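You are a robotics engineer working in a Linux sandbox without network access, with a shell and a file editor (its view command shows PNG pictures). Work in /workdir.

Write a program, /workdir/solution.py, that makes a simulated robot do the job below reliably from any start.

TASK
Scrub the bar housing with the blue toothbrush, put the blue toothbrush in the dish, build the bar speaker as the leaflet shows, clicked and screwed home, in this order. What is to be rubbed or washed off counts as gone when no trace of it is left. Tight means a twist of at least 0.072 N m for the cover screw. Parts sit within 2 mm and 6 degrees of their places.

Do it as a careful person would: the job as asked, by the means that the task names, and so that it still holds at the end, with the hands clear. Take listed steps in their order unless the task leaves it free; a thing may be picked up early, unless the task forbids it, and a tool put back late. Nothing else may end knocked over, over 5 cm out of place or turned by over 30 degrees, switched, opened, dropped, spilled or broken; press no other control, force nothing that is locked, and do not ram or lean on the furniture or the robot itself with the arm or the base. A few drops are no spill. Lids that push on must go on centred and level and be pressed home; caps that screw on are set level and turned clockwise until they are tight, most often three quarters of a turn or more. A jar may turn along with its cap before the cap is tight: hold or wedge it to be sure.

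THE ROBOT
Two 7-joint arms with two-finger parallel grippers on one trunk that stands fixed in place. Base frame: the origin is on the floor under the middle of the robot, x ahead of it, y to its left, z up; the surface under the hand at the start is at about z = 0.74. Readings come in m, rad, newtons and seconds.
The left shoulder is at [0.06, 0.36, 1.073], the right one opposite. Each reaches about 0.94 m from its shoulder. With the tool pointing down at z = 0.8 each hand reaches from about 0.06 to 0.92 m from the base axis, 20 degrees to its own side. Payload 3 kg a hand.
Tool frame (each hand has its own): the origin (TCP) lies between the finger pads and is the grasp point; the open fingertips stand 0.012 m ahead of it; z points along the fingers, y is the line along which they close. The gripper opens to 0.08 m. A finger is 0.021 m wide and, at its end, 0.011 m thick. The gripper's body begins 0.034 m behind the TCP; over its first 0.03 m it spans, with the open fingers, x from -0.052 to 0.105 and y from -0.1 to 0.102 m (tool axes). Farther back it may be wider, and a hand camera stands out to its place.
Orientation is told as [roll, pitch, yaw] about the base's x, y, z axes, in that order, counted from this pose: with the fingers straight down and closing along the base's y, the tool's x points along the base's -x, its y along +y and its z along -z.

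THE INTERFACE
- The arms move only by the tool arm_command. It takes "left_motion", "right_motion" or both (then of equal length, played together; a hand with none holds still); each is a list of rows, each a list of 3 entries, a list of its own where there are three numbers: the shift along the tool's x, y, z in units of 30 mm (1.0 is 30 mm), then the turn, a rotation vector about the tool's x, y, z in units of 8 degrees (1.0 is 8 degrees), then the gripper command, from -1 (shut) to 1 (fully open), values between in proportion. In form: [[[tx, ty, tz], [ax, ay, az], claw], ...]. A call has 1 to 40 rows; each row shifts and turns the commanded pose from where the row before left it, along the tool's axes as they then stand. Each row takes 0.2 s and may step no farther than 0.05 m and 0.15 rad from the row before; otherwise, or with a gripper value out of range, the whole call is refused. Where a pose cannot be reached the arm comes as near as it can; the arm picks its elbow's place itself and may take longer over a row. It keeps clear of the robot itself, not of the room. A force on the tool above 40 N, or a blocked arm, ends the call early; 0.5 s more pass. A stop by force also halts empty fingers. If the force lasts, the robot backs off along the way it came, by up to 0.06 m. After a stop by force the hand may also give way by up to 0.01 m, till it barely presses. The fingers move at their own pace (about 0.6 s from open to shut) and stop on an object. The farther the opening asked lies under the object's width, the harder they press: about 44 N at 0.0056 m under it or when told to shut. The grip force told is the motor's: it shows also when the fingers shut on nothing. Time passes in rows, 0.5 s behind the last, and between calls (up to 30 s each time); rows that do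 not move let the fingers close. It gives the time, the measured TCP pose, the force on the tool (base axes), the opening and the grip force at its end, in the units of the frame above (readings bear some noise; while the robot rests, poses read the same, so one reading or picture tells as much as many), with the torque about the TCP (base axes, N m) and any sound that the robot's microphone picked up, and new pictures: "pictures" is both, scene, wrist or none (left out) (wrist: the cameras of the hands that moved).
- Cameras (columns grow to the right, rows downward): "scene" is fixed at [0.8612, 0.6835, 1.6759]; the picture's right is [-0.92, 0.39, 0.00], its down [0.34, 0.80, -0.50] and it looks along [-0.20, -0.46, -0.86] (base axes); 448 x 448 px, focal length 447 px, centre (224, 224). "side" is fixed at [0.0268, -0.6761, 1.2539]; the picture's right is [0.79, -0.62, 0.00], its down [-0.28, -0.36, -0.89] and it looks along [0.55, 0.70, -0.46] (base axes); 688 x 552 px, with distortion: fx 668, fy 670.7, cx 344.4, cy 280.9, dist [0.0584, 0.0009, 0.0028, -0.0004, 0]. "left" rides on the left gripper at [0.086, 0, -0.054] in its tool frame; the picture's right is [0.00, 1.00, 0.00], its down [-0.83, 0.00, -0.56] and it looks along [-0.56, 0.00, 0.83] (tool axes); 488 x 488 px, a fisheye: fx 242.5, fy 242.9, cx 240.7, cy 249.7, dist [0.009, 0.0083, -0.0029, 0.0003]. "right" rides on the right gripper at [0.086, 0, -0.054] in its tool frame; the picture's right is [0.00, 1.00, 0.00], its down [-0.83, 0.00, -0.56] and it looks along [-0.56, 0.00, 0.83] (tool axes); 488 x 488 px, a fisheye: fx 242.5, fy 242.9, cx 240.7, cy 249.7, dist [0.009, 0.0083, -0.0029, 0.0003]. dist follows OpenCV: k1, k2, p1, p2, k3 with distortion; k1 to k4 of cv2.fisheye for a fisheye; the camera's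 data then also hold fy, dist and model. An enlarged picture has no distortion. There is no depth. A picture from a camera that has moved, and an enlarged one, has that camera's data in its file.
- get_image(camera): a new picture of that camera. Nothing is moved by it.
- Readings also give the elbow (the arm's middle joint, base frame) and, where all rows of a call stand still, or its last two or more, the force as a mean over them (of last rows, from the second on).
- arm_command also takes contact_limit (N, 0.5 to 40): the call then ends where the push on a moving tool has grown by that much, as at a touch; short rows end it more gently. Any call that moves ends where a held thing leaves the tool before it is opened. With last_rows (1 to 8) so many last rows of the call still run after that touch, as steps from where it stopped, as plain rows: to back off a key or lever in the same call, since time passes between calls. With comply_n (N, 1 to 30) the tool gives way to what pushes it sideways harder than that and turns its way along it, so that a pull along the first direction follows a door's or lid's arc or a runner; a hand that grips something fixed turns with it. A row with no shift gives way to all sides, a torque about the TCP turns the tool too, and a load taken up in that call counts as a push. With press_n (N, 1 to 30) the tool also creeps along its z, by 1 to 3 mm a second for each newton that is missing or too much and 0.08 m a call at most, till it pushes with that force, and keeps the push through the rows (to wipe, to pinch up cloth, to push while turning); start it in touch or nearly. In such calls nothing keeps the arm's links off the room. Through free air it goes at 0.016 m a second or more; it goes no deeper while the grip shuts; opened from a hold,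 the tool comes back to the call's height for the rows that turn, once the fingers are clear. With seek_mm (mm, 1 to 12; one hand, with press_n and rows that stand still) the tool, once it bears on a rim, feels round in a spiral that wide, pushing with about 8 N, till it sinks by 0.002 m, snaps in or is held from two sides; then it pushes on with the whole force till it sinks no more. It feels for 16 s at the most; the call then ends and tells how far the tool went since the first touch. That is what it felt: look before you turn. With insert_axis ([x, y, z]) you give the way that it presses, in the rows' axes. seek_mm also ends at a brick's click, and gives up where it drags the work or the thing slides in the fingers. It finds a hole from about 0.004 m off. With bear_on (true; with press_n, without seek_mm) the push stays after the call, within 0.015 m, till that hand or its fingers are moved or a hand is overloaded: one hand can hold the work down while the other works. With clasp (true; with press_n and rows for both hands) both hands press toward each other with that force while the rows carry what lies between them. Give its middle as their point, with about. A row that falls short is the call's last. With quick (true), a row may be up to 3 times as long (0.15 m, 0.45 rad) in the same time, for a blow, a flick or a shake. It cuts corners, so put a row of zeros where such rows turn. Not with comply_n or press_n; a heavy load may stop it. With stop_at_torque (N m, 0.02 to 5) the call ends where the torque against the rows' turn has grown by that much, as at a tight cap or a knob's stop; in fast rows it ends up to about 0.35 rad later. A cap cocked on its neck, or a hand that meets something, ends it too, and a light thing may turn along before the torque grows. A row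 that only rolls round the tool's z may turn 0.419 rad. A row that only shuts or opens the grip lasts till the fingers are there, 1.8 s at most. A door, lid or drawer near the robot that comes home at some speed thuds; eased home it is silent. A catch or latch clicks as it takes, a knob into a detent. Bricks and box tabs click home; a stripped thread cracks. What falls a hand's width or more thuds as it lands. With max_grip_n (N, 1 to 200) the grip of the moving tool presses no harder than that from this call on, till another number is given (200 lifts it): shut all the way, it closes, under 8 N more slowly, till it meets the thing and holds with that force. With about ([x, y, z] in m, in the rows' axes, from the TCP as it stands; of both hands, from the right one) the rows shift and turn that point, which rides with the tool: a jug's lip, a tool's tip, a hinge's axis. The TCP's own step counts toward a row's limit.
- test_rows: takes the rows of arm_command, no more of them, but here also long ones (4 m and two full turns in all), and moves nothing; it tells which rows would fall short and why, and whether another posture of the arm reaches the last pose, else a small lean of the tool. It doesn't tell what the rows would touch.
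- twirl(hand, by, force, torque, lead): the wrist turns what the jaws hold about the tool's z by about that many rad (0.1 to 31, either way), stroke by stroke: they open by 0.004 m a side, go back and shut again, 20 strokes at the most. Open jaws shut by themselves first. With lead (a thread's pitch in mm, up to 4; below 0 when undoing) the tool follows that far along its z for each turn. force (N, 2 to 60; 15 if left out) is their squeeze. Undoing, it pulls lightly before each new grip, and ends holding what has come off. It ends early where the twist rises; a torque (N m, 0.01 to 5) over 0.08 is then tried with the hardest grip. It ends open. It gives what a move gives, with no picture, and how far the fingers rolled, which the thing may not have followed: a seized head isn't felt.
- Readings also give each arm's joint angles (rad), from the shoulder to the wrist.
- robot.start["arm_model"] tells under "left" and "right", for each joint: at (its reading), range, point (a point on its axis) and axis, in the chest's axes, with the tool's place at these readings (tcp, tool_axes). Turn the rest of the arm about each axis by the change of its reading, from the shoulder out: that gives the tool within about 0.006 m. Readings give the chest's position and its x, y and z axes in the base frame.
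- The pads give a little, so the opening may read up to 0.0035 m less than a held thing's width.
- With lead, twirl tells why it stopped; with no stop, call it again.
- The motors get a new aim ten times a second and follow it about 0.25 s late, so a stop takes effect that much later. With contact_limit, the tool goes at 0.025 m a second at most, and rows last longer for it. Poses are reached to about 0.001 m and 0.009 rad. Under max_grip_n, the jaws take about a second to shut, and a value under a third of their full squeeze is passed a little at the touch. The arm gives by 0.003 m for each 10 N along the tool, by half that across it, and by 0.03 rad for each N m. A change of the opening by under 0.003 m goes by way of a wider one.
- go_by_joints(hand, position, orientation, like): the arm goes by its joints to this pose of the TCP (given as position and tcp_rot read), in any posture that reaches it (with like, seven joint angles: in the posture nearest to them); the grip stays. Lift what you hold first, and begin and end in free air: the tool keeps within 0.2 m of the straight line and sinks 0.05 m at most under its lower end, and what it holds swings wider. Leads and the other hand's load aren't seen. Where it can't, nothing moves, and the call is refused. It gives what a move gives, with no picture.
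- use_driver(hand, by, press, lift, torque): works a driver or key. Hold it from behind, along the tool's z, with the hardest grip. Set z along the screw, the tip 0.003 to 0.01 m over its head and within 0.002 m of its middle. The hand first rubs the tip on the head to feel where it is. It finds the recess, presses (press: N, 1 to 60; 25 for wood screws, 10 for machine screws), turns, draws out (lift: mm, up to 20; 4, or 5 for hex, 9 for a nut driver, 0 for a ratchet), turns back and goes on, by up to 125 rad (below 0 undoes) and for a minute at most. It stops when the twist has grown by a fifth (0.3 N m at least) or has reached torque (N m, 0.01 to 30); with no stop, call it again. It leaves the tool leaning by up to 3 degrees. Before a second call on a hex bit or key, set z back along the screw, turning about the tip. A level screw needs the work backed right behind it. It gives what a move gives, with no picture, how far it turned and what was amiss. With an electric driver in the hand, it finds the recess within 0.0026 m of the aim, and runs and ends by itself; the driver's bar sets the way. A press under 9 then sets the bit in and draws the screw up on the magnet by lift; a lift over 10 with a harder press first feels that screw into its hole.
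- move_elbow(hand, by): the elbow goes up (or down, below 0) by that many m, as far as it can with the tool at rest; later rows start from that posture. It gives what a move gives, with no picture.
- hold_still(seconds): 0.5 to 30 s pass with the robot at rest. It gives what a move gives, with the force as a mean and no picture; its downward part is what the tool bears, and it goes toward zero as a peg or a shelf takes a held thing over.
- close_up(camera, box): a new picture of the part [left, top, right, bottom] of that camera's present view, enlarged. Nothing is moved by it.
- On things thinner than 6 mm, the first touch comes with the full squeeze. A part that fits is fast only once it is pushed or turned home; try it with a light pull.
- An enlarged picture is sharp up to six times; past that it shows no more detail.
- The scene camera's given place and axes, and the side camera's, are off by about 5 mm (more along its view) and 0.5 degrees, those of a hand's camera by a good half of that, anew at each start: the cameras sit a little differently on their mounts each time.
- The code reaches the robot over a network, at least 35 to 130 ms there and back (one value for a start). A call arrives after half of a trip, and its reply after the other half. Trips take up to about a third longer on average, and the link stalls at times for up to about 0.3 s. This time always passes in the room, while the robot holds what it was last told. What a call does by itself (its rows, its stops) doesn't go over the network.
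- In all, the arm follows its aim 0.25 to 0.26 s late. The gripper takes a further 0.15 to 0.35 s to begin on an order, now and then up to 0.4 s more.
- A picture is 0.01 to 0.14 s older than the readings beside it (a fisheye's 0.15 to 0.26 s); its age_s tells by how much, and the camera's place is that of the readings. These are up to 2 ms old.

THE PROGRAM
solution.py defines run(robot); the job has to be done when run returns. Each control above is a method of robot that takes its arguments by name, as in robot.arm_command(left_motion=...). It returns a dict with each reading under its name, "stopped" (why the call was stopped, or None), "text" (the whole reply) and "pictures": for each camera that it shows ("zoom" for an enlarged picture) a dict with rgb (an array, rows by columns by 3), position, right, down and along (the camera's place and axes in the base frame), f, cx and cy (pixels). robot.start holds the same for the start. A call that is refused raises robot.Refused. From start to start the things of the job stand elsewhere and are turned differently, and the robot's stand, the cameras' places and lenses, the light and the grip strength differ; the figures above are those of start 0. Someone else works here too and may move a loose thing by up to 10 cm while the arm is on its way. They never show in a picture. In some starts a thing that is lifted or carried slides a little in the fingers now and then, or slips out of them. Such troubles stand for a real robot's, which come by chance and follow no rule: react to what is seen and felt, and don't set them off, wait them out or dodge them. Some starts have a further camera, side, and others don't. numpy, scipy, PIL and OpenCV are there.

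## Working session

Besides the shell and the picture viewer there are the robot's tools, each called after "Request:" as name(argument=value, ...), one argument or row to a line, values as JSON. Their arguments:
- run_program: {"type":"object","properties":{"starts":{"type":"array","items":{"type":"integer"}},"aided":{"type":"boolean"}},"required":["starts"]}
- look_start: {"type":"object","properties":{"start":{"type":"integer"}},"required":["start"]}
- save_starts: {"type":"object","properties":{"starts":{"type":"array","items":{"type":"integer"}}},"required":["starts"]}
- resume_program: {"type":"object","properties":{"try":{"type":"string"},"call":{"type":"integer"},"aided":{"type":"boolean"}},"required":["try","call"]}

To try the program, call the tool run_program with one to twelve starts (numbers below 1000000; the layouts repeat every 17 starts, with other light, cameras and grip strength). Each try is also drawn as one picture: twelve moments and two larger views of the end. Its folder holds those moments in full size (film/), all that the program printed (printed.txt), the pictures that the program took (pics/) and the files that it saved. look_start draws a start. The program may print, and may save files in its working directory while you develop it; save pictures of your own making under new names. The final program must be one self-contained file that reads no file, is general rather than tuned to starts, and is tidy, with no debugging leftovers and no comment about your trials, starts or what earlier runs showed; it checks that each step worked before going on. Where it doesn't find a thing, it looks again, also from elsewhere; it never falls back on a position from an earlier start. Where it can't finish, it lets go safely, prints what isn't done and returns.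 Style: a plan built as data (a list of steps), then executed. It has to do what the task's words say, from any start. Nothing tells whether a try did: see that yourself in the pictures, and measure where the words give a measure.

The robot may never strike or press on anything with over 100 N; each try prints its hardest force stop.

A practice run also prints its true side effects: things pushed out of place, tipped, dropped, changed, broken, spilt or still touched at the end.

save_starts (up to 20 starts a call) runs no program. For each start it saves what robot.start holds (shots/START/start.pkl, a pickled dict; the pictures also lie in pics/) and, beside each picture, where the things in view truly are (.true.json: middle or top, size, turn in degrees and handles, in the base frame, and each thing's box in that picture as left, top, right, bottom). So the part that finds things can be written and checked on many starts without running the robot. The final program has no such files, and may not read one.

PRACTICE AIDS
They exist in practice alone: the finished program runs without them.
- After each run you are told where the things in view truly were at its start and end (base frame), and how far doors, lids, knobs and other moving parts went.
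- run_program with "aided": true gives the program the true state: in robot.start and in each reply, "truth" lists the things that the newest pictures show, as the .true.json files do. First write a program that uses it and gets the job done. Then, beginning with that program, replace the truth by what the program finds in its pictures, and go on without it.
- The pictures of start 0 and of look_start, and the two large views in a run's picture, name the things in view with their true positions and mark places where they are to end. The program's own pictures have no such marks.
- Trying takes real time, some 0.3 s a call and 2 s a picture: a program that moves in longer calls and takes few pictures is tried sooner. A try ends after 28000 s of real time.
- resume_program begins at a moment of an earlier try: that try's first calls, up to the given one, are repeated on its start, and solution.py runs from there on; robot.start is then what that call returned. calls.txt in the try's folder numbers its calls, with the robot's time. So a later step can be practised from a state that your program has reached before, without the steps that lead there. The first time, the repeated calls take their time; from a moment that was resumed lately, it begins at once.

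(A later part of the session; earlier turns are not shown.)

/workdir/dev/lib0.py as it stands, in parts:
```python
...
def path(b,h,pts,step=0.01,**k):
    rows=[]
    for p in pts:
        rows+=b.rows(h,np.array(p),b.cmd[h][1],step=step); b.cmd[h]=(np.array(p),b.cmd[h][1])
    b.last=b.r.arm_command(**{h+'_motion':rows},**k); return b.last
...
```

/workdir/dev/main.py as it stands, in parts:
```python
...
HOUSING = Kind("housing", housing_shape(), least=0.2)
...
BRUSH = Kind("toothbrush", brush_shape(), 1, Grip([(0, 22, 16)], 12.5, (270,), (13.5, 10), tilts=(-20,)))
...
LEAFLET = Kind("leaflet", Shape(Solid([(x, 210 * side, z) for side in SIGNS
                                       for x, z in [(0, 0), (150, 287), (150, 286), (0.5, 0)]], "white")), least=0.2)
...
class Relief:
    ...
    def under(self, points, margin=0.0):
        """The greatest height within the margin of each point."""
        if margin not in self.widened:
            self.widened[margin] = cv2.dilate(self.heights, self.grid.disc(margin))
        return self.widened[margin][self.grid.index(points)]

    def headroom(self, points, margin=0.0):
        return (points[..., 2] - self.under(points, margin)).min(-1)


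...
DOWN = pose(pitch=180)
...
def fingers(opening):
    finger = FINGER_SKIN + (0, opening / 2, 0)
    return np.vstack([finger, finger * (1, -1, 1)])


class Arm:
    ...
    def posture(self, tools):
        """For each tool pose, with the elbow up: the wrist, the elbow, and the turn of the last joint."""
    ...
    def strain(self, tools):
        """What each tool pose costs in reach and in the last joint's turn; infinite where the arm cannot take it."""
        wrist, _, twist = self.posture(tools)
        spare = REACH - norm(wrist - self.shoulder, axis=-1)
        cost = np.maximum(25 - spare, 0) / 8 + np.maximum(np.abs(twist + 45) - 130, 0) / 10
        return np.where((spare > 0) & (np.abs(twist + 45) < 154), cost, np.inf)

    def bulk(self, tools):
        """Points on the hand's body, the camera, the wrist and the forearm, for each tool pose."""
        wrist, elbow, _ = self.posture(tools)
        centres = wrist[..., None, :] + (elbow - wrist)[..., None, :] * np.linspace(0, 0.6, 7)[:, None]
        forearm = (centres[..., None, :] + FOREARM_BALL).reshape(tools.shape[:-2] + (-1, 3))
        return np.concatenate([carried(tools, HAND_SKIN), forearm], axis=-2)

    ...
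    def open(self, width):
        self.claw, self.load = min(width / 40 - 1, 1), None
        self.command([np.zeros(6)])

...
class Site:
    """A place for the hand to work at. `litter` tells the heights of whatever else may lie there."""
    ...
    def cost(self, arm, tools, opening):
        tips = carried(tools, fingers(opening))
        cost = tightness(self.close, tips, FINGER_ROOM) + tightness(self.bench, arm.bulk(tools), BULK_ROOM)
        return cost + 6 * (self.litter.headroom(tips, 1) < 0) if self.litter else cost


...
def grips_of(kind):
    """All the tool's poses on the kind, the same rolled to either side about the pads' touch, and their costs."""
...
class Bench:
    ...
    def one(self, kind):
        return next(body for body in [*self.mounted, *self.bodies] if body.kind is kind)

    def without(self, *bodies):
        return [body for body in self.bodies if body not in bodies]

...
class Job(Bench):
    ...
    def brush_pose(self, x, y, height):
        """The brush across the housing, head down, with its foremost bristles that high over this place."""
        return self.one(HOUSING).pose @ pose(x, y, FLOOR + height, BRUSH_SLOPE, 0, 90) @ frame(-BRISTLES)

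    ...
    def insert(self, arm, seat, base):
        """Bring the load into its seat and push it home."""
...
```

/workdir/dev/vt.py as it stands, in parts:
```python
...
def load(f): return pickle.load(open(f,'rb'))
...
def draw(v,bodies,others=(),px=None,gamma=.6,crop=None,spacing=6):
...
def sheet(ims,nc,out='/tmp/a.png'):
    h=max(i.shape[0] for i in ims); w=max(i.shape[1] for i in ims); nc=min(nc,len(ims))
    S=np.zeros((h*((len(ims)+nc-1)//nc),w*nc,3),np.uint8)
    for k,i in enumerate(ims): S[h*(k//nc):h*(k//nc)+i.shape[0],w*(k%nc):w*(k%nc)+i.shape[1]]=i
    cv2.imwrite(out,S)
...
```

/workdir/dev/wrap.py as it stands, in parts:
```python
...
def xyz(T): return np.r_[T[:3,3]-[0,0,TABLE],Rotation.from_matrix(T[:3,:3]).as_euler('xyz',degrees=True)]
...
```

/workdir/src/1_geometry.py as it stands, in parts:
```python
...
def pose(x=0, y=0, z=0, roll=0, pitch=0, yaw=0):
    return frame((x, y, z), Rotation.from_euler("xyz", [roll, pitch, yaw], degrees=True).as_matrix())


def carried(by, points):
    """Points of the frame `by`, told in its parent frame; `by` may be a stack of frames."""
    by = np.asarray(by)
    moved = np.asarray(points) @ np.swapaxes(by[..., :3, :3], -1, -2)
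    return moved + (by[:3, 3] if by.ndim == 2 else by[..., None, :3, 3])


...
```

```bash
cd /workdir; cat src/8_job.py; cat dev/wrap.py; cat dev/vt.py; cat dev/build.sh; cat solution.py
```

```text
# ---------------------------------------------------------------------------------------------------------------------
# The job

BRISTLES = np.array([0, -92, 0])  # the foremost tips, in the brush's frame
BRUSH_SLOPE = 37
STROKE = 7
DRIVER_LEANS = [(pose(), 0), *((pose(yaw=way) @ pose(roll=lean) @ pose(yaw=-way), 2 * lean)
                               for lean in (2, 4, 6) for way in range(0, 360, 45))]
IN_DISH = tuple((pose(0, y, z + 12, pitch=roll) @ pose(z=-12, yaw=turn), abs(y) / 10 + abs(roll) / 8 + z / 3 + turn / 90)
                for y, z, roll, turn in product((0, 16, -16), (2, 7, 13), (0, -12, -22, -32, 12), (0, 180)))


class Job(Bench):
    """The steps of the job. Each may be tried again after a setback, and goes on from the state that it finds."""

    def __init__(self, robot):
        super().__init__(robot)
        self.at_work = None  # the thing that the present step has begun with
        self.stain = None

    def holding(self, kind, goals):
        """The arm that holds a thing of this kind, which is picked up first if need be."""
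        for arm in (self.left, self.right):
            if arm.load and arm.load.kind is kind:
                return arm
        self.at_work = self.find(kind, self.at_work)
        return self.take(self.at_work, goals)

    def dirt(self, views, contrast):
        """The points of the housing's floor, in its frame, that are yellower than the rest by the contrast."""
        housing = self.one(HOUSING)
        grid = around((0, 0), (40, 170), 1)
        points = grid.places(FLOOR + 0.2)
        bare = Relief([Body(HOUSING, pose())], grid, 0).under(points, 3) < FLOOR + 1
        bare &= np.hypot(points[..., 0], np.abs(points[..., 1]) - 118) > 28
        placed, stained = carried(housing.pose, points[bare]), np.zeros(grid.size, np.uint8)
        for view in views:
            shown = view.shows(placed, self.bodies)
            if shown.sum() > 300:
                tint = sample(blurred(view.tint, 2), view.project(placed)[0][:, None])[:, 0]
                yellow = tint[:, 0] - tint[:, 1]
                stained[bare] |= shown & (yellow > np.quantile(yellow[shown], 0.4) + contrast)
        return points[cv2.morphologyEx(stained, cv2.MORPH_OPEN, grid.disc(2)) > 0]

    def brush_pose(self, x, y, height):
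        """The brush across the housing, head down, with its foremost bristles that high over this place."""
        return self.one(HOUSING).pose @ pose(x, y, FLOOR + height, BRUSH_SLOPE, 0, 90) @ frame(-BRISTLES)

    def rub(self, arm, x, y):
        """Rub to and fro over this place of the floor, a bout at a time, as the brush gives way in the fingers."""
        for _ in range(2):
            self.travel(arm, self.brush_pose(x, y, 30) @ inv(arm.hold))
            view = arm.picture(carried(arm.load.pose, (0, -20, 12)), 130)
            self.check_hold(arm, view)
            self.refit(self.one(HOUSING), [view])
            arm.follow([self.brush_pose(x, y, height) @ inv(arm.hold) for height in (30, 8)], 15)
            arm.settle(self.brush_pose(x, y, 8) @ inv(arm.hold), carried(arm.hold, [BRISTLES]))
            if not arm.feel_down(self.brush_pose(x, y, -6) @ inv(arm.hold), limit=2):
                raise Setback("the bristles do not find the floor")
            along = STROKE * self.one(HOUSING).pose[:3, 0]
            arm.press(2, [frame(along * way) @ arm.tool for way in (1, -1) * 9 + (0,)], STROKE + 0.1, rest=0)
            arm.rise(20)

    def scrub(self):
        housing = self.one(HOUSING)
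        if self.stain is None:
            self.stain = self.dirt(housing.views, 0.15)
        if not len(self.stain):
            self.stain = self.dirt([self.look(self.left, housing.middle + (0, y, 0), 200, lean=30) for y in (-90, 90)], 0.1)
        if not len(self.stain):
            raise Setback("no dirt is to be seen in the housing")
        y, dirt = np.median(self.stain[:, 1]), self.stain
        arm = self.holding(BRUSH, Goals(self.brush_pose(0, y, 0)[None], np.zeros(1)))
        for _ in range(4):
            for x in np.unique(np.clip(np.round(dirt[:, 0] / 20), -1, 1)) * 19:
                self.rub(arm, x, y)
            views = []
            for side in SIGNS:
                self.travel(arm, self.brush_pose(100, y + 55 * side, 70) @ inv(arm.hold))
                views.append(arm.picture(carried(housing.pose, (0, y, FLOOR)), 110))
            dirt = self.dirt(views, 0.06)
            dirt = dirt[norm(dirt[:, None] - self.stain, axis=2).min(1) < 2]
            if not len(dirt):
                return
        raise Setback("some dirt is left")

    def lay_in_dish(self):
        seat = Seat(BRUSH, DISH, (0, 0, 4), leeway=IN_DISH)
        arm = self.holding(BRUSH, seat.goals(self.one(DISH)))
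        dish = self.find(DISH)
        goal = self.hover(arm, seat, dish)
        arm.feel_down(goal @ inv(arm.hold), 4, 2)
        self.let_go(arm)

    def hover(self, arm, seat, base):
        """Hold the load just over its seat and measure both; returns the pose that it is to have."""
        goal = inv(base.pose) @ self.best_goal(arm, seat.goals(base))
        tool = base.pose @ goal @ inv(arm.hold)
        self.travel(arm, raised(tool, self.lack(arm, tool, 6, 6)))
        view = arm.picture(arm.load.pose[:3, 3], np.clip(2 * arm.load.shape.radius + 50, 90, 150))
        self.check_hold(arm, view)
        self.refit(base, [view])
        return base.pose @ goal

    def insert(self, arm, seat, base):
        """Bring the load into its seat and push it home."""
        for attempt in range(4):
            goal = self.hover(arm, seat, base)
            tool, corners = goal @ inv(arm.hold), carried(arm.hold, arm.load.shape.corners)
            entry = raised(tool, max(self.lack(arm, tool, 1.5, 2), 2))
            arm.follow([frame(UP * (arm.tool - tool)[2, 3]) @ tool])
            if not arm.feel_down(entry, 3):
                arm.settle(entry, corners)
                arm.feel_down(raised(tool, -3 if seat.push else 0))
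            if seat.push:
                arm.press(seat.push, **({"seek_mm": 3} if attempt > 1 else {}))
            if (arm.load.pose - goal)[2, 3] < 1.5:
                return goal
            arm.ease()
            arm.rise(10)
        raise Setback(f"the {seat.kind.name} does not go home")

    def mount(self, seat):
        base = self.one(seat.base)
        arm = self.holding(seat.kind, seat.goals(base))
        part = arm.load
        goal = raised(self.insert(arm, seat, base), -seat.drop)
        self.let_go(arm)
        view = arm.picture(carried(goal, part.shape.middle), np.clip(2 * part.shape.radius + 50, 90, 200))
        part.pose, place = goal, inv(base.pose) @ goal
        self.refit(base, [view])
        part.pose = base.pose @ place
        fit = measure([Guess(part, (1.2, 1.2, 0.1, 0.3, 0.3, 1.5))], [view], self.without(part))
        miss = change_between(part.pose, fit.body.pose)
        if not fit.good or norm(miss[:3]) > 1.8 or norm(miss[3:]) > 5:
            raise Setback(f"the {seat.kind.name} does not sit in its place")
        part.pose = fit.body.pose
        self.mounted.append(part)

    def take_driver(self):
        tool, stand = self.one(ELECTRIC_DRIVER), self.one(TOOL_BLOCK)
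        tool.views = [self.look(self.right, tool.pose[:3, 3] + UP * 150, 230, yaw=yaw, lean=30) for yaw in (-60, 30)]
        self.refit(stand, tool.views, (2, 2, 0, 0, 0, 1))
        fit = measure([Guess(replace(tool, pose=stand.pose @ pose(0, 42, 6, yaw=yaw)), (0.7, 0.7, 0.5, 1.5, 1.5, 8),
                             stand.pose @ pose(0, 42, 6)) for yaw in (0, 90, 180, 270)], tool.views, self.without(tool))
        if not fit.good:
            raise Setback("the electric driver is not in its block")
        tool.pose = fit.body.pose
        self.take(tool, Goals(tool.pose[None], np.zeros(1)))

    def tighten(self, place):
        if not self.right.load:
            self.take_driver()
        arm, cover = self.right, self.one(COVER)
        screw = min((body for body in self.mounted if body.kind is SCREW),
                    key=lambda body: norm(body.pose[:2, 3] - carried(cover.pose, (*place, 0))[:2]))
        seat = Seat(ELECTRIC_DRIVER, SCREW, (0, 0, 13.8), leeway=[(lean @ pose(yaw=yaw), cost) for lean, cost in DRIVER_LEANS
                                                                 for yaw in range(0, 360, 45)])
        goal = self.best_goal(arm, seat.goals(screw))
        self.travel(arm, raised(goal, 8) @ inv(arm.hold))
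        view = arm.picture(goal[:3, 3], 70)
        self.check_hold(arm, view)
        self.refit(screw, [view], (1, 1, 0.1, 2, 2, 0))
        goal[:3, 3] = carried(screw.pose, seat.place)
        arm.settle(raised(goal, 5) @ inv(arm.hold), arm.hold[None, :3, 3])
        arm.call("use_driver", hand=arm.name, by=125, press=10, lift=4)
        arm.rise(15)

    def return_driver(self):
        seat = Seat(ELECTRIC_DRIVER, TOOL_BLOCK, (0, 42, 6))
        self.insert(self.right, seat, self.one(TOOL_BLOCK))
        self.let_go(self.right)

    def hands_clear(self):
        self.park(self.left)
        self.park(self.right)


def mounting(kind, base, *places, **how):
    return [(f"fit the {kind.name}", Job.mount, Seat(kind, base, place, **how)) for place in places]


PLAN = [
    ("look around", Job.look_around),
    ("scrub the housing", Job.scrub),
    ("put the toothbrush in the dish", Job.lay_in_dish),
    *mounting(BATTERY, HOUSING, (0, 56, FLOOR)),
    *mounting(GASKET, HOUSING, (0, 118, FLOOR), (0, -118, FLOOR), push=0, drop=7.5),
    *mounting(BOARD, HOUSING, (0, 0, 25.6)),
    *mounting(DRIVER, HOUSING, (0, 118, 17.7), (0, -118, 17.7)),
    *mounting(PLUG, BOARD, (11, -8, 3), push=12),
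    *mounting(CLAMP, HOUSING, (0, 118, 30.8), (0, -118, 30.8), push=6),
    *mounting(TUBE, HOUSING, (0, 181, FLOOR), (0, -181, FLOOR), push=10),
    *mounting(COVER, HOUSING, (0, 0, 30.7), push=6),
    *mounting(FOOT, COVER, (0, 181, 22.3), (0, -181, 22.3), push=12),
    *mounting(SCREW, COVER, *((*place, 2.3) for place in SCREW_PLACES), push=2),
    *(("tighten a cover screw", Job.tighten, place) for place in SCREW_PLACES),
    ("put the electric driver back", Job.return_driver),
    ("take the hands clear", Job.hands_clear),
]


def carry_out(job, name, action, *arguments):
    """Do one step of the plan, with further tries after setbacks; returns whether it is done."""
    job.at_work, job.shunned = None, []
    for _ in range(5):
        try:
            action(job, *arguments)
            return True
        except Setback as setback:
            print(f"{name}: {setback}")
    return False


def run(robot):
    job = Job(robot)
    for number, step in enumerate(PLAN):
        if not carry_out(job, *step):
            print("Not done:", "; ".join(name for name, *_ in PLAN[number:]))
            return
    print("The job is done.")
"""development wrapper: logs, saves views and fits, pickles the state at each step for resuming"""
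import sys,os,time,pickle,glob,traceback
os.environ['OMP_NUM_THREADS']='1'; os.environ['OPENBLAS_NUM_THREADS']='1'
sys.path.insert(0,'/workdir/dev')
import main
from main import *
cv2.setNumThreads(1)
np.set_printoptions(precision=1,suppress=True,linewidth=200)
KINDS={k.name:k for k in vars(main).values() if isinstance(k,Kind)}
def kind_named(n): return KINDS[n]
Kind.__reduce__=lambda k:(kind_named,(k.name,))
def _vs(v):
    d={k:x for k,x in v.__dict__.items() if k not in('tint','slopes','maps','rgb')}; d['rgb']=v.rgb.astype(np.uint8); return d
def _vset(v,d): v.__dict__.update(d); v.rgb=v.rgb.astype(np.float32); v.maps={}
View.__getstate__=_vs; View.__setstate__=_vset
Arm.__getstate__=lambda a:{k:x for k,x in a.__dict__.items() if k not in('robot','reading')}
def xyz(T): return np.r_[T[:3,3]-[0,0,TABLE],Rotation.from_matrix(T[:3,:3]).as_euler('xyz',degrees=True)]
class S: calls=0; t0=time.time(); sim=0; n=0; truth=None; f=None; depth=0; job=None
def log(*a):
    print('%4d %4.0f %4.0f'%(S.calls,S.sim,time.time()-S.t0),*a,file=S.f,flush=True)
class Spy:
    def __init__(s,r): s.r=r; s.start=r.start; s.Refused=r.Refused
    def __getattr__(s,n):
        def f(**k):
            S.calls+=1; x=getattr(s.r,n)(**k); S.sim=x.get('time_s',S.sim)
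            if x.get('truth'): S.truth=x['truth']
            h=k.get('hand') or ('left' if 'left_motion' in k else 'right' if 'right_motion' in k else None)
            extra=[l[:150] for l in x['text'].split('\n') if not l.startswith(('left_','right_','chest','time_s','stops so far')) and 'joints allow' not in l and 'changed by as much' not in l] if n!='close_up' else []
            if h: log('   .',n[:3],h[0],len(k.get(h+'_motion',[])),*['%s=%s'%(a[:5],b) for a,b in k.items() if a in('contact_limit','press_n','seek_mm')],np.array(x[h+'_position'])*1000-[0,0,740],np.degrees(x[h+'_tcp_rot']),'F',np.array(x[h+'_force']),'o%.1f'%(x[h+'_opening']*1000),'TOUCH' if 'as much' in (x['stopped'] or '') else '',*extra)
            elif extra: log('   .',n,*extra)
            return x
        return f
def patch(owner,name,after=None,before=None):
    old=getattr(owner,name)
    def new(*a,**k):
        if before: before(*a,**k)
        r=old(*a,**k)
        if after: after(r,*a,**k)
        return r
    setattr(owner,name,new)
def saved(v,arm,*a,**k):
    S.n+=1; v.name='v%03d'%S.n; v.truth=S.truth; pickle.dump(v,open('v/%s.pkl'%v.name,'wb')); log('  pic',v.name,arm.name)
def fitted(f,guesses,views,others,*a,**k):
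    if S.depth: return
    names=[v.name for v in views]
    log('  fit',f.body.kind.name,xyz(f.body.pose),'d',change_between(guesses[0].body.pose,f.body.pose),'e%.2f c%.2f o%.2f n%d'%(f.edges,f.colour,f.odds,f.seen),'' if f.good else 'BAD',*names[-3:])
    pickle.dump(([replace(g,body=replace(g.body,views=())) for g in guesses],names,[replace(b,views=()) for b in others],replace(f,body=replace(f.body,views=()))),open('v/f%04d_%s_%s.pkl'%(S.calls,names[-1] if names else '',f.body.kind.name.replace(' ','_')),'wb'))
def searching(*a,**k): S.depth+=1
def searched(fs,kind,views,area,others,*a,**k):
    S.depth-=1; log('  search',kind.name,*['| %s e%.2f c%.2f q%.2f'%(xyz(f.body.pose),f.edges,f.colour,f.quality) for f in fs[:6]],views[-1].name)
    if fs and len(views)==1: pickle.dump(([],[views[0].name],[replace(b,views=()) for b in others],replace(fs[0],body=replace(fs[0].body,views=()))),open('v/f%04d_%s_%s.pkl'%(S.calls,views[0].name,kind.name.replace(' ','_')),'wb'))
def grasped(g,arm,body,*a,**k):
    log('  grasp',body.kind.name,arm.name,*(['none'] if g is None else [xyz(raised(g.approach@DOWN,TABLE)),'open %.0f cost %.1f'%(g.opening,g.cost)]))
def install():
    os.makedirs('v',exist_ok=True); S.f=open('log.txt','w')
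    patch(Arm,'picture',saved); patch(main,'measure',fitted); patch(main,'search',searched,searching); patch(main,'best_grasp',grasped)
    patch(Bench,'calibrate',lambda r,b,arm:log('  calib',arm.name,np.round(change_between(np.eye(4),inv(MOUNT)@arm.eye.mount),2).tolist(),xyz(b.mounted[0].pose)))
    patch(Job,'dirt',lambda r,*a:log('  dirt',len(r),*([r.min(0),r.max(0)] if len(r) else [])))
    patch(Setback,'__init__',lambda r,e,*a:log('SETBACK',*a))
def run(robot,state=None,first=0,last=999,steps=None):
    install(); spy=Spy(robot)
    if state:
        job,first,S.calls,S.n=pickle.load(open(state,'rb')); r=spy.hold_still(seconds=.5)
        for a in (job.left,job.right): a.robot,a.reading=spy,r
        for f in glob.glob(os.path.dirname(state)+'/v/v*.pkl'):
            if int(f[-7:-4])<=S.n: os.symlink(os.path.realpath(f),'v/'+os.path.basename(f))
    else: job=Job(spy)
    S.job=job
    for number,step in enumerate(PLAN):
        if number<first or number>last or (steps and number not in steps): continue
        pickle.dump((job,number,S.calls,S.n),open('s%02d.pkl'%number,'wb')); log('STEP',number,step[0])
        try: ok=carry_out(job,*step)
        except Exception: log(traceback.format_exc()); print(traceback.format_exc()[-600:]); ok=False
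        if not ok: print('FAILED at',number,step[0]); break
    else: pickle.dump((job,min(last+1,number+1),S.calls,S.n),open('s%02d.pkl'%min(last+1,number+1),'wb'))
    print('calls',S.calls,'sim',S.sim,'real %.0f'%(time.time()-S.t0))
"""vision tools for development"""
import sys,glob,pickle,time; sys.path.insert(0,'/workdir/dev')
from main import *
import main
from scipy.optimize import least_squares
np.set_printoptions(precision=2,suppress=True,linewidth=170)
def load(f): return pickle.load(open(f,'rb'))
CAL={'left':([-0.4,1,-1.2],[-2.1,-1.4,-0.5],[0.71,0.76,0.04]),'right':([0.9,-0.6,2.1],[1.7,0.9,-2.1],[1.78,-0.53,0.38])}
def camera_of(p):
    u,_,v=np.linalg.svd(np.array([p['right'],p['down'],p['along']]).T); return frame(p['position']*1000,u@v)
def old(f,hand=None,cal=True,opening=80,mat=None):
    """a view from an earlier experiment on start 0"""
    p=load(f if f.endswith('.pkl') else '/workdir/runs/%s_start0/%s.pkl'%tuple(f.split('/')))
    hand=hand or p.get('hand') or ('left' if 'left' in f else 'right'); C=camera_of(p); m=MOUNT
    if cal:
        t,r,b=map(np.array,CAL[hand]); C=frame(b)@C; m=MOUNT@nudged(np.eye(4),np.r_[t,np.degrees(r/1000)]); p['cx']+=.5; p['cy']+=.5
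    if 'open' in p: opening=p['open'][hand]*1000
    v=View(p,Eye(m,np.float32([-.2,.12,4.9]) if mat is None else mat),C@inv(MOUNT),opening); v.name=f[-14:]; v.raw=p
    return v
def draw(v,bodies,others=(),px=None,gamma=.6,crop=None,spacing=6):
    k=(px or 488)/488; o=np.zeros(2); im=v.rgb
    if crop:
        c,s=v.project(bodies[0].middle); h=crop*s; o=c-h; k=(px or 488)/2/h
    im=cv2.warpAffine(im,np.array([[k,0,-o[0]*k],[0,k,-o[1]*k]]),(px or 488,)*2,flags=cv2.INTER_CUBIC)
    im=(255*(np.clip(im[...,::-1],0,255)/255.)**gamma).astype(np.uint8).copy()
    for n,b in enumerate(bodies):
        P=v.outline(b,[*others,*[x for x in bodies if x is not b]],spacing/k)[0]
        if len(P):
            for u in (v.project(carried(b.pose,P))[0]-o)*k: cv2.circle(im,tuple((u*16).astype(int)),12,[(0,255,0),(255,0,255),(0,255,255)][n%3],-1,cv2.LINE_AA,4)
    cv2.putText(im,getattr(v,'name',''),(2,12),0,0.45,(0,255,255)); return im
def sheet(ims,nc,out='/tmp/a.png'):
    h=max(i.shape[0] for i in ims); w=max(i.shape[1] for i in ims); nc=min(nc,len(ims))
    S=np.zeros((h*((len(ims)+nc-1)//nc),w*nc,3),np.uint8)
    for k,i in enumerate(ims): S[h*(k//nc):h*(k//nc)+i.shape[0],w*(k%nc):w*(k%nc)+i.shape[1]]=i
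    cv2.imwrite(out,S)
def xyz(T): return np.r_[T[:3,3]-[0,0,TABLE],Rotation.from_matrix(T[:3,:3]).as_euler('xyz',degrees=True)]
def dims(make,d,groups,free=None,win=1.0,spread=(2,2,.01,.01,.01,2),sig=1.5):
    """fit dimensions d (dict) of the shape make(**d); groups = [(pose, views[, spread])]"""
    d=dict(d); d0=dict(d); free=free or list(d); groups=[list(g) for g in groups]
    for share in (1,1,.7,.5,.35,.3):
        S=make(**d); K=Kind('x',S); rows=[]; J=[]
        alts=[make(**{**d,k:d[k]+.02}) for k in free]
        def pts(shape,idx):
            e=np.vstack([s.edges for s in shape.solids]+shape.lines); return e
        # move samples with the nearest corner of the base shape
        def nodes(s): return np.vstack([np.array(x.src) for x in s.solids]+[l[:,:2].reshape(-1,3) for l in s.lines])
        N0=nodes(S); D=[(nodes(a)-N0)/.02 for a in alts]
        E=np.vstack([s.edges for s in S.solids]+S.lines); cnt=np.ceil(norm(E[:,1]-E[:,0],axis=1)/1.2).astype(int); ei=np.repeat(np.arange(len(E)),cnt)
        own=np.concatenate([[i]*len(s.edges) for i,s in enumerate(S.solids)]+[[len(S.solids)+i]*len(l) for i,l in enumerate(S.lines)])
        nown=np.concatenate([[i]*len(s.src) for i,s in enumerate(S.solids)]+[[len(S.solids)+i]*2*len(l) for i,l in enumerate(S.lines)])
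        from scipy.spatial import cKDTree
        tr=cKDTree(np.c_[N0,nown*1e3]); ia=tr.query(np.c_[E[:,0],own*1e3])[1]; ib=tr.query(np.c_[E[:,1],own*1e3])[1]; ts=cKDTree(S.edges[0])
        for gi,g in enumerate(groups):
            b=Body(K,g[0])
            for v in g[1]:
                P,Dd,L=v.outline(b,[])
                if not len(P): continue
                j,m,s,L,bl=edge_equations(v,b,frame(b.middle),P,Dd,L,win*share)
                e=ei[ts.query(P)[1]]; t=(norm(P-E[e,0],axis=1)/norm(E[e,1]-E[e,0],axis=1))[:,None]
                jd=np.stack([(((1-t)*x[ia[e]]+t*x[ib[e]])@b.pose[:3,:3].T*j[:,:3]).sum(1) for x in D],1)
                jj=np.zeros((len(P),6*len(groups))); jj[:,6*gi:6*gi+6]=j[:,:6]; rows.append((np.c_[jd,jj],m,s,L,bl))
        J,m,s,L,bl=map(np.concatenate,zip(*rows)); sp=np.r_[[sig]*len(free),np.concatenate([g[2] if len(g)>2 else spread for g in groups])]; x=np.zeros(J.shape[1])
        for _ in range(6):
            w=s*L/40/bl**2/(1+((m-J@x)/np.maximum(bl,win*share/2))**2); A=(J.T*w)@J+np.diag(sp**-2.); x=np.linalg.solve(A,(J.T*w)@m)
        for k,dx in zip(free,x): d[k]+=dx
        for gi,g in enumerate(groups):
            c=frame(Body(K,g[0]).middle); g[0]=c@nudged(np.eye(4),x[len(free)+6*gi:][:6])@inv(c)@g[0]
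    sd=np.sqrt(np.diag(inv(A)))
    print(', '.join('%s=%.2f(%.2f)'%(k,d[k],e) for k,e in zip(free,sd)),'| support %.2f'%((s*np.exp(-((m-J@x)/bl)**2/8))@L/L.sum()),*[xyz(g[0]) for g in groups])
    K=Kind('x',make(**d)); return [(Body(K,g[0]),g[1]) for g in groups]
_init=Solid.__init__
def _i(self,points,*a,**k): _init(self,points,*a,**k); self.src=np.array(points,float)
Solid.__init__=_i
def show(res,px=400,nc=4,**k): sheet([draw(v,[b],px=px,**k) for b,vs in res for v in vs],nc)
def survey(s):
    d=glob.glob(f'/workdir/runs/00[89]_start{s}')[0]; st=load(f'/workdir/shots/{s}/start.pkl'); vs=[]; truth=[]
    eyes={h:Eye(MOUNT,mat_tint(st['pictures'][h]['rgb'])) for h in ('left','right')}
    for k in range(10):
        p=load(f'{d}/s{k}.pkl'); v=View(p,eyes['left' if k<6 else 'right'],camera_of(p)@inv(MOUNT),80); v.name=f'L{s} s{k}'; v.raw=p; vs.append(v)
        for t in p['truth'] or []:
            if 'centre' in t and not any(t['name']==u['name'] and norm(np.subtract(t['centre'],u['centre']))<.004 for u in truth): truth.append(t)
    return vs,truth,p['H']*1000
def rgb_mosaic(views,area,height,cell=1.0,others=()):
    for v in views:
        for k in range(3): v.maps['c%d'%k]=np.ascontiguousarray(v.rgb[...,k])
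    g=Grid(*area,cell); m=mosaic(views,['c2','c1','c0'],g,height,others)[0]
    im=(255*(np.clip(np.dstack([m[k] for k in ('c2','c1','c0')]),0,255)/255)**.7).astype(np.uint8)
    return im.copy(),g
def mark(im,g,bodies,col=(0,255,0)):
    for b in bodies:
        r,c=g.index(b.corners); cv2.polylines(im,[cv2.convexHull(np.c_[c,r].astype(np.int32))],True,col,1)
    return im[::-1,::-1].copy()
KINDS={k.name:k for k in vars(main).values() if isinstance(k,Kind)}
#!/bin/bash
# joins the source parts into dev/main.py
cd /workdir/src; python3 - <<'P'
import glob
open('/workdir/dev/main.py','w').write('\n\n'.join(open(f).read() for f in sorted(glob.glob('[0-9]_*.py'))))
P
import sys; sys.path.insert(0,'/workdir/dev')
import wrap
def run(robot): wrap.run(robot,last=2)
```

```bash
cd /workdir; grep -v "   \. " runs/037_start0/log.txt | cut -c1-260 | tail -40; ls runs/037_start0; cat > /tmp/t1.py <<'E'
import sys; sys.path.insert(0,'/workdir/dev')
import wrap; from wrap import *
job,n,c,_=pickle.load(open('/workdir/runs/037_start0/s01.pkl','rb'))
b=job.one(BRUSH); print(xyz(b.pose)); print(xyz(job.one(HOUSING).pose))
g=job.brush_pose(0,-55,0); print('goal',xyz(g))
grips,costs=grips_of(BRUSH)
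for arm in (job.left,job.right):
    tools=b.pose@grips[0]
    print(arm.name,xyz(tools[0]@DOWN),arm.strain(tools)[:5],arm.posture(tools)[2][:3])
    t2=g@grips[0]; print(xyz(t2[0]@DOWN),arm.strain(t2)[:5],arm.posture(t2)[2][:3])
    site=Site(job.bodies,b.middle); gs=Site(job.without(b),g[:3,3])
    print(site.cost(arm,tools,22),gs.cost(arm,t2,16))
    print(site.close.headroom(carried(tools,fingers(22)),.5),site.bench.headroom(arm.bulk(tools),7))
    print(gs.close.headroom(carried(t2,fingers(22)),.5),gs.bench.headroom(arm.bulk(t2),7))
E
OMP_NUM_THREADS=1 python3 /tmp/t1.py
```

```text
  93  181  192   fit tool block [ 719.9 -264.8    0.     0.     0.    -0. ] d [ 0.3  1.1 -0.  -0.   0.  -0.5] e0.71 c0.96 o1.00 n3915  v020 v021 v022
  93  181  200   search cover | [658.6 106.   -0.2  -0.1  -0.  179.5] e0.57 c0.98 q0.56 v022
  93  181  202   search dish | [775.1 -14.5  -0.1   0.   -0.   -0.1] e0.82 c0.97 q0.80 v022
  93  181  212   search main board | [ 446.7 -249.     6.8    9.4    1.9 -103.8] e0.69 c0.92 q0.58 v022
  93  181  219   search toothbrush | [760.3 229.9   9.4  -0.    0.2  -0.1] e0.81 c0.93 q0.73 v022
  93  181  223   search battery | [ 555.9 -243.     1.2  -12.     4.3   72.3] e0.57 c0.88 q0.47 v022
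  93  181  225   search bass tube | [628.1 512.4  -0.   -0.    0.   -0. ] e0.67 c0.92 q0.61 | [783. 385.  -0.  -0.   0.  -0.] e0.65 c0.80 q0.54 v022
  93  181  241   search driver | [723.8 573.2  -1.1   0.5  -0.5 139.7] e0.62 c0.83 q0.48 | [ 666.7  408.7   -0.5    0.7    0.3 -150.2] e0.60 c0.83 q0.43 | [ 484.2  463.8    3.6   -8.5   14.  -171.4] e0.37 c0.43 q0.14 | [478.8 370.3   2.9 -11.6  20.3 -46.2] e0.
  93  181  245   search clamp | [887.3 376.   -1.3   0.    0.5 139.6] e0.82 c0.99 q0.77 | [417.9 152.7   1.5   2.7  14.3  -3.4] e0.67 c0.97 q0.59 v022
  93  181  247   search gasket | [479.7 369.4  11.    0.7   0.2   0. ] e0.66 c0.87 q0.55 | [483.8 463.9  10.2  -0.5  -0.1   0. ] e0.65 c0.87 q0.53 v022
  93  181  250   search blue plug | [ 613.  -159.5    0.    -0.    -0.   136.9] e0.64 c0.87 q0.57 v022
  93  181  260   search rubber foot | [ 480.5 -373.9   -0.     0.     0.     0. ] e0.66 c0.90 q0.61 | [ 525.6 -360.7   -0.     0.     0.     0. ] e0.64 c0.88 q0.59 v022
  93  181  267   search screw | [ 519.5 -315.9    0.     0.     0.     0. ] e0.56 c0.89 q0.52 | [ 530.9 -408.5   -0.    -0.     0.     0. ] e0.49 c0.77 q0.41 | [ 508.1 -208.8    1.8   -1.4    3.    -0. ] e0.51 c0.85 q0.41 | [ 670.8 -128.9   -0.     0.     0.  
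  93  181  267 STEP 1 scrub the housing
  93  181  268   dirt 1289 [-28.  -72.   12.7] [ 28.  -36.   12.7]
  96  216  292   pic v031 left
  96  216  293   search toothbrush | [760.1 228.1   6.6   0.2   0.   -0.1] e0.83 c0.96 q0.77 v031
  96  216  293   grasp toothbrush left none
  96  216  293   grasp toothbrush right none
  96  216  293 SETBACK neither hand can take the toothbrush as it lies
  99  221  297   pic v032 left
  99  221  298   search toothbrush | [760.1 228.3   6.7   0.2   0.   -0.1] e0.84 c0.96 q0.77 v032
  99  221  299   grasp toothbrush left none
  99  221  299   grasp toothbrush right none
  99  221  299 SETBACK neither hand can take the toothbrush as it lies
 102  226  304   pic v033 left
 102  226  305   search toothbrush | [760.  228.2   6.8   0.2   0.   -0.1] e0.83 c0.95 q0.77 v033
 102  226  305   grasp toothbrush left none
 102  226  305   grasp toothbrush right none
 102  226  305 SETBACK neither hand can take the toothbrush as it lies
 105  230  310   pic v034 left
 105  230  311   search toothbrush | [760.1 228.3   6.9   0.2   0.   -0.1] e0.83 c0.97 q0.77 v034
 105  230  312   grasp toothbrush left none
 105  230  312   grasp toothbrush right none
 105  230  312 SETBACK neither hand can take the toothbrush as it lies
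 108  234  316   pic v035 left
 108  234  317   search toothbrush | [760.  228.3   6.9   0.2   0.   -0.1] e0.84 c0.97 q0.78 v035
 108  234  317   grasp toothbrush left none
 108  234  317   grasp toothbrush right none
 108  234  317 SETBACK neither hand can take the toothbrush as it lies
calls.txt
film
film.png
log.txt
pics
printed.txt
s00.pkl
s01.pkl
solution.py
v
[760.3 229.9   9.4  -0.    0.2  -0.1]
[514.7  70.   -0.6   0.   -0.1  -0.1]
goal [441.1  15.1  67.2  36.9  -0.   89.9]
left [760.4 253.7  23.5  -0.3 -20.  -90. ] [0. 0. 0. 0. 0.] [-100.1 -100.4  -99.8]
[430.6  15.1  92.8   0.   16.9  -0.1] [0. 0. 0. 0. 0.] [31.7 31.8 31.5]
[inf inf inf inf inf inf inf inf inf inf] [0. 0. 0. 0. 0. 0. 0. 0. 0. 0.]
[ 9.1  7.9 10.3  6.9 11.3 12.5 11.3 13.7 10.3 14.7] [-25.8 -27.  -28.3 -28.  -27.3 -22.4 -23.6 -24.9 -24.6 -23.9]
[78.7 79.7 77.7 80.6 73.5 81.8 82.8 80.7 83.7 73.4] [84.6 91.8 83.6 89.2 82.7 87.7 94.9 86.6 95.8 85.8]
right [760.4 253.7  23.5  -0.3 -20.  -90. ] [inf inf inf inf inf] [-134.2 -134.4 -134.1]
[430.6  15.1  92.8   0.   16.9  -0.1] [0. 0. 0. 0. 0.] [-34.  -34.2 -33.9]
[inf inf inf inf inf inf inf inf inf inf] [0. 0. 0. 0. 0. 0. 0. 0. 0. 0.]
[ 9.1  7.9 10.3  6.9 11.3 12.5 11.3 13.7 10.3 14.7] [-25.8 -27.  -28.3 -28.  -27.3 -22.4 -23.6 -24.9 -24.6 -23.9]
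[78.7 79.7 77.7 80.6 73.5 81.8 82.8 80.7 83.7 73.4] [84.6 91.8 83.6 89.2 82.7 87.7 94.9 86.6 95.8 85.8]
```

```bash
cd /workdir; cat >> /tmp/t1.py <<'E'
arm=job.left; tools=b.pose@grips[0]; P=arm.bulk(tools)[0]; site=Site(job.bodies,b.middle)
h=P[:,2]-site.bench.under(P,7); k=np.argsort(h)[:8]; print(np.c_[P[k],h[k],carried(inv(tools[0]),P[k])])
print(xyz(job.one(LEAFLET).pose)); print(job.one(LEAFLET).corners)
import json,glob
print([ (t['name'],t) for t in b.views[0].truth if 'leaf' in t['name']])
E
OMP_NUM_THREADS=1 python3 /tmp/t1.py | tail -22; head -60 runs/037_start0/log.txt | grep -v "   \. " | cut -c1-250; grep -n "^  9[3-6]" runs/037_start0/log.txt | grep "   \. " | cut -c1-200
```

```text
[430.6  15.1  92.8   0.   16.9  -0.1] [0. 0. 0. 0. 0.] [-34.  -34.2 -33.9]
[inf inf inf inf inf inf inf inf inf inf] [0. 0. 0. 0. 0. 0. 0. 0. 0. 0.]
[ 9.1  7.9 10.3  6.9 11.3 12.5 11.3 13.7 10.3 14.7] [-25.8 -27.  -28.3 -28.  -27.3 -22.4 -23.6 -24.9 -24.6 -23.9]
[78.7 79.7 77.7 80.6 73.5 81.8 82.8 80.7 83.7 73.4] [84.6 91.8 83.6 89.2 82.7 87.7 94.9 86.6 95.8 85.8]
[[863.5 265.2 795.1 -25.8  -0.  103.  -34. ]
 [863.5 254.9 798.8 -19.6 -11.  103.  -34. ]
 [863.6 269.1 805.5 -15.3  -0.  103.  -45.1]
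 [863.5 244.6 802.6 -13.4 -22.  103.  -34. ]
 [863.6 258.7 809.3 -10.1 -11.  103.  -45.1]
 [863.6 272.9 816.   -4.8  -0.  103.  -56.3]
 [863.6 248.4 813.   -3.9 -22.  103.  -45.1]
 [852.1 265.3 795.1  -3.   -0.   91.6 -34. ]]
[854.6  56.1   0.    0.    0.    7.3]
[[ 881.3 -152.1  739.9]
 [1030.2 -133.2 1026.9]
 [1030.2 -133.2 1025.9]
 [ 881.8 -152.1  739.9]
 [ 827.9  264.4  740.1]
 [ 976.7  283.4 1027.1]
 [ 976.7  283.4 1026.1]
 [ 828.4  264.5  740.1]]
[]
   0    0    0 STEP 0 look around
   2    2    3   pic v001 left
   4    3    5   pic v002 right
   4    3    7   search housing in its nest | [514.4  70.8  -0.    0.   -0.    0.1] e0.65 c0.81 q0.56 v002
   8   14   17   pic v003 left
  11   19   22   pic v004 left
  14   26   29   pic v005 left
  17   31   35   pic v006 left
  20   36   39   pic v007 left
  23   42   46   pic v008 left
  27   52   56   pic v009 right
  30   57   62   pic v010 right
  33   61   66   pic v011 right
  36   67   72   pic v012 right
  36   67   74   search tool block | [ 719.8 -263.6    0.    -0.     0.     0.6] e0.34 c0.75 q0.28 v012
  40   79   85   pic v013 left
  43   83   89   pic v014 left
  46   88   94   pic v015 left
  49   92  100   pic v016 left
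  52   96  104   pic v017 left
  55  101  109   pic v018 left
  59  111  119   pic v019 right
  62  117  125   pic v020 right
  65  121  130   pic v021 right
  68  125  135   pic v022 right
  68  125  137   search tool block | [ 719.6 -265.8    0.    -0.    -0.  -179.5] e0.41 c0.82 q0.34 v022
  68  125  140   search leaflet | [854.6  56.1   0.    0.    0.    7.3] e0.62 c0.70 q0.48 v022
  71  137  150   pic v023 right
  74  144  156   pic v024 right
  77  148  160   pic v025 right
  80  153  165   pic v026 right
  80  153  166   calib right [0.5, -2.18, 2.99, -0.06, 0.03, 0.06] [515.   69.9  -0.7   0.   -0.    0. ]
86:  94  215  289    . arm l 15 [784.7 281.2 159.2] [ 0.1 23.8 60. ] F [-1.1 -0.1 -0.7] o79.9 
```

View /workdir/start0/pics/000_side.png

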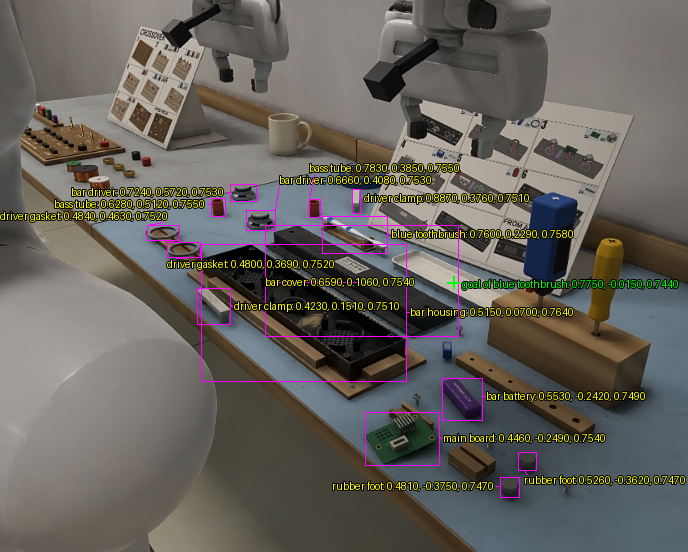

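```bash
cd /workdir; cat > /tmp/t2.py <<'E'
import sys; sys.path.insert(0,'/workdir/dev')
import wrap; from wrap import *
import vt
job,n,c,_=pickle.load(open('/workdir/runs/037_start0/s01.pkl','rb'))
L=job.one(LEAFLET)
vt.sheet([vt.draw(v,[L],[],px=480) for v in L.views],3)
E
OMP_NUM_THREADS=1 python3 /tmp/t2.py
```

```text
(no output)
```

View /tmp/a.png

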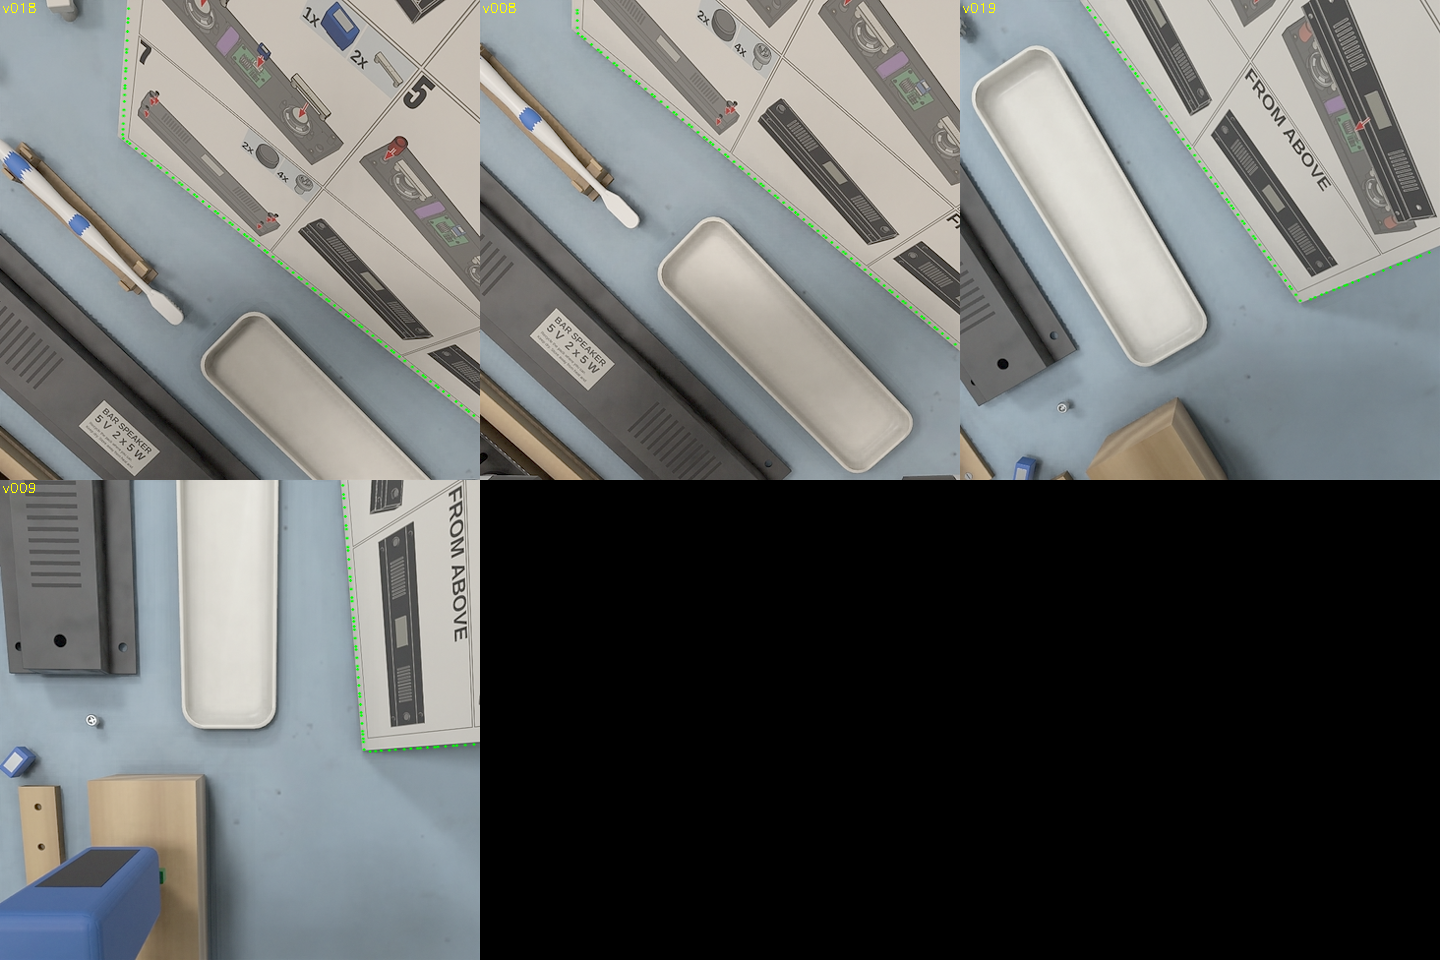

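```bash
cd /workdir; cat > /tmp/t1.py <<'E'
import sys; sys.path.insert(0,'/workdir/dev')
import wrap; from wrap import *
job,n,c,_=pickle.load(open('/workdir/runs/037_start0/s01.pkl','rb'))
b=job.one(BRUSH)
grips,costs=grips_of(BRUSH)
arm=job.left
site=Site(job.bodies,b.middle)
for r in range(5):
    tools=b.pose@grips[r]
    print(xyz(tools[0]@DOWN),site.cost(arm,tools,22),site.close.headroom(carried(tools,fingers(22)),.5),site.bench.headroom(arm.bulk(tools),7))
    P=arm.bulk(tools)[0]; h=P[:,2]-site.bench.under(P,7); k=np.argsort(h)[:2]; print(np.c_[P[k],h[k],carried(inv(tools[0]),P[k])])
E
OMP_NUM_THREADS=1 python3 /tmp/t1.py; sed -n 84,90p runs/037_start0/log.txt | cut -c1-200; sed -n 90,98p runs/037_start0/calls.txt | cut -c1-300
```

```text
[760.4 253.7  23.5  -0.3 -20.  -90. ] [inf inf inf inf inf inf inf inf inf inf] [ 9.1  7.9 10.3  6.9 11.3 12.5 11.3 13.7 10.3 14.7] [-25.8 -27.  -28.3 -28.  -27.3 -22.4 -23.6 -24.9 -24.6 -23.9]
[[863.5 265.2 795.1 -25.8  -0.  103.  -34. ]
 [863.5 254.9 798.8 -19.6 -11.  103.  -34. ]]
[761.  253.7  23.5  -7.3 -20.  -90. ] [inf inf inf inf inf inf inf inf inf inf] [ 6.5  5.3  7.7  4.3  8.7  9.9  8.7 11.1  7.7 12.1] [-49.7 -50.9 -48.5 -48.2 -47.5 -46.3 -43.7 -45.1 -44.8 -44.1]
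[[867.5 271.2 779.2 -49.7  11.  103.  -34. ]
 [867.5 260.8 783.  -44.5  -0.  103.  -34. ]]
[759.7 253.7  23.5   6.7 -20.  -90. ] [inf inf inf inf inf inf inf inf inf inf] [ 6.7  5.5  7.9  4.5  8.9 10.1  8.9 11.3  7.9 12.3] [-2.9 -4.  -1.7 -1.9 -0.6  0.5  2.6  1.7  1.5  2.8]
[[858.  269.4 806.6  -2.9  -0.  103.  -34. ]
 [772.1 374.7 771.4   0.4 111.   18.  -47. ]]
[761.7 253.7  23.4 -14.3 -20.  -90. ] [inf inf inf inf inf inf inf inf inf inf] [4.1 2.9 5.3 1.8 6.3 7.4 6.2 8.6 5.2 9.6] [-65.9 -67.1 -68.5 -68.2 -67.5 -62.6 -63.8 -65.2 -64.8 -64.1]
[[869.8 266.6 766.7 -65.9  11.  103.  -34. ]
 [869.8 277.  763.  -65.9  22.  103.  -34. ]]
[759.1 253.7  23.4  13.7 -20.  -90. ] [inf inf inf inf inf inf inf inf inf inf] [4.2 3.  5.4 2.  6.5 7.6 6.4 8.8 5.4 9.8] [-3.4 -4.6 -2.2 -5.6 -1.2 -0.  -1.2  1.2 -2.3  2.2]
[[ 651.   277.2  763.9   -3.4   22.  -103.   -34. ]
 [ 662.1  278.2  766.5   -0.8   22.   -91.6  -34. ]]
  93  181  267 STEP 1 scrub the housing
  93  181  268   dirt 1289 [-28.  -72.   12.7] [ 28.  -36.   12.7]
  94  215  289    . arm l 15 [784.7 281.2 159.2] [ 0.1 23.8 60. ] F [-1.1 -0.1 -0.7] o79.9 
  96  216  292   pic v031 left
  96  216  293   search toothbrush | [760.1 228.1   6.6   0.2   0.   -0.1] e0.83 c0.96 q0.77 v031
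  96  216  293   grasp toothbrush left none
  96  216  293   grasp toothbrush right none
90 176.2 s close_up
91 179.7 s arm_command
92 181.2 s hold_still
93 181.3 s close_up
94 214.9 s arm_command
95 216.5 s hold_still
96 216.6 s close_up
97 219.1 s arm_command
98 220.7 s hold_still
```

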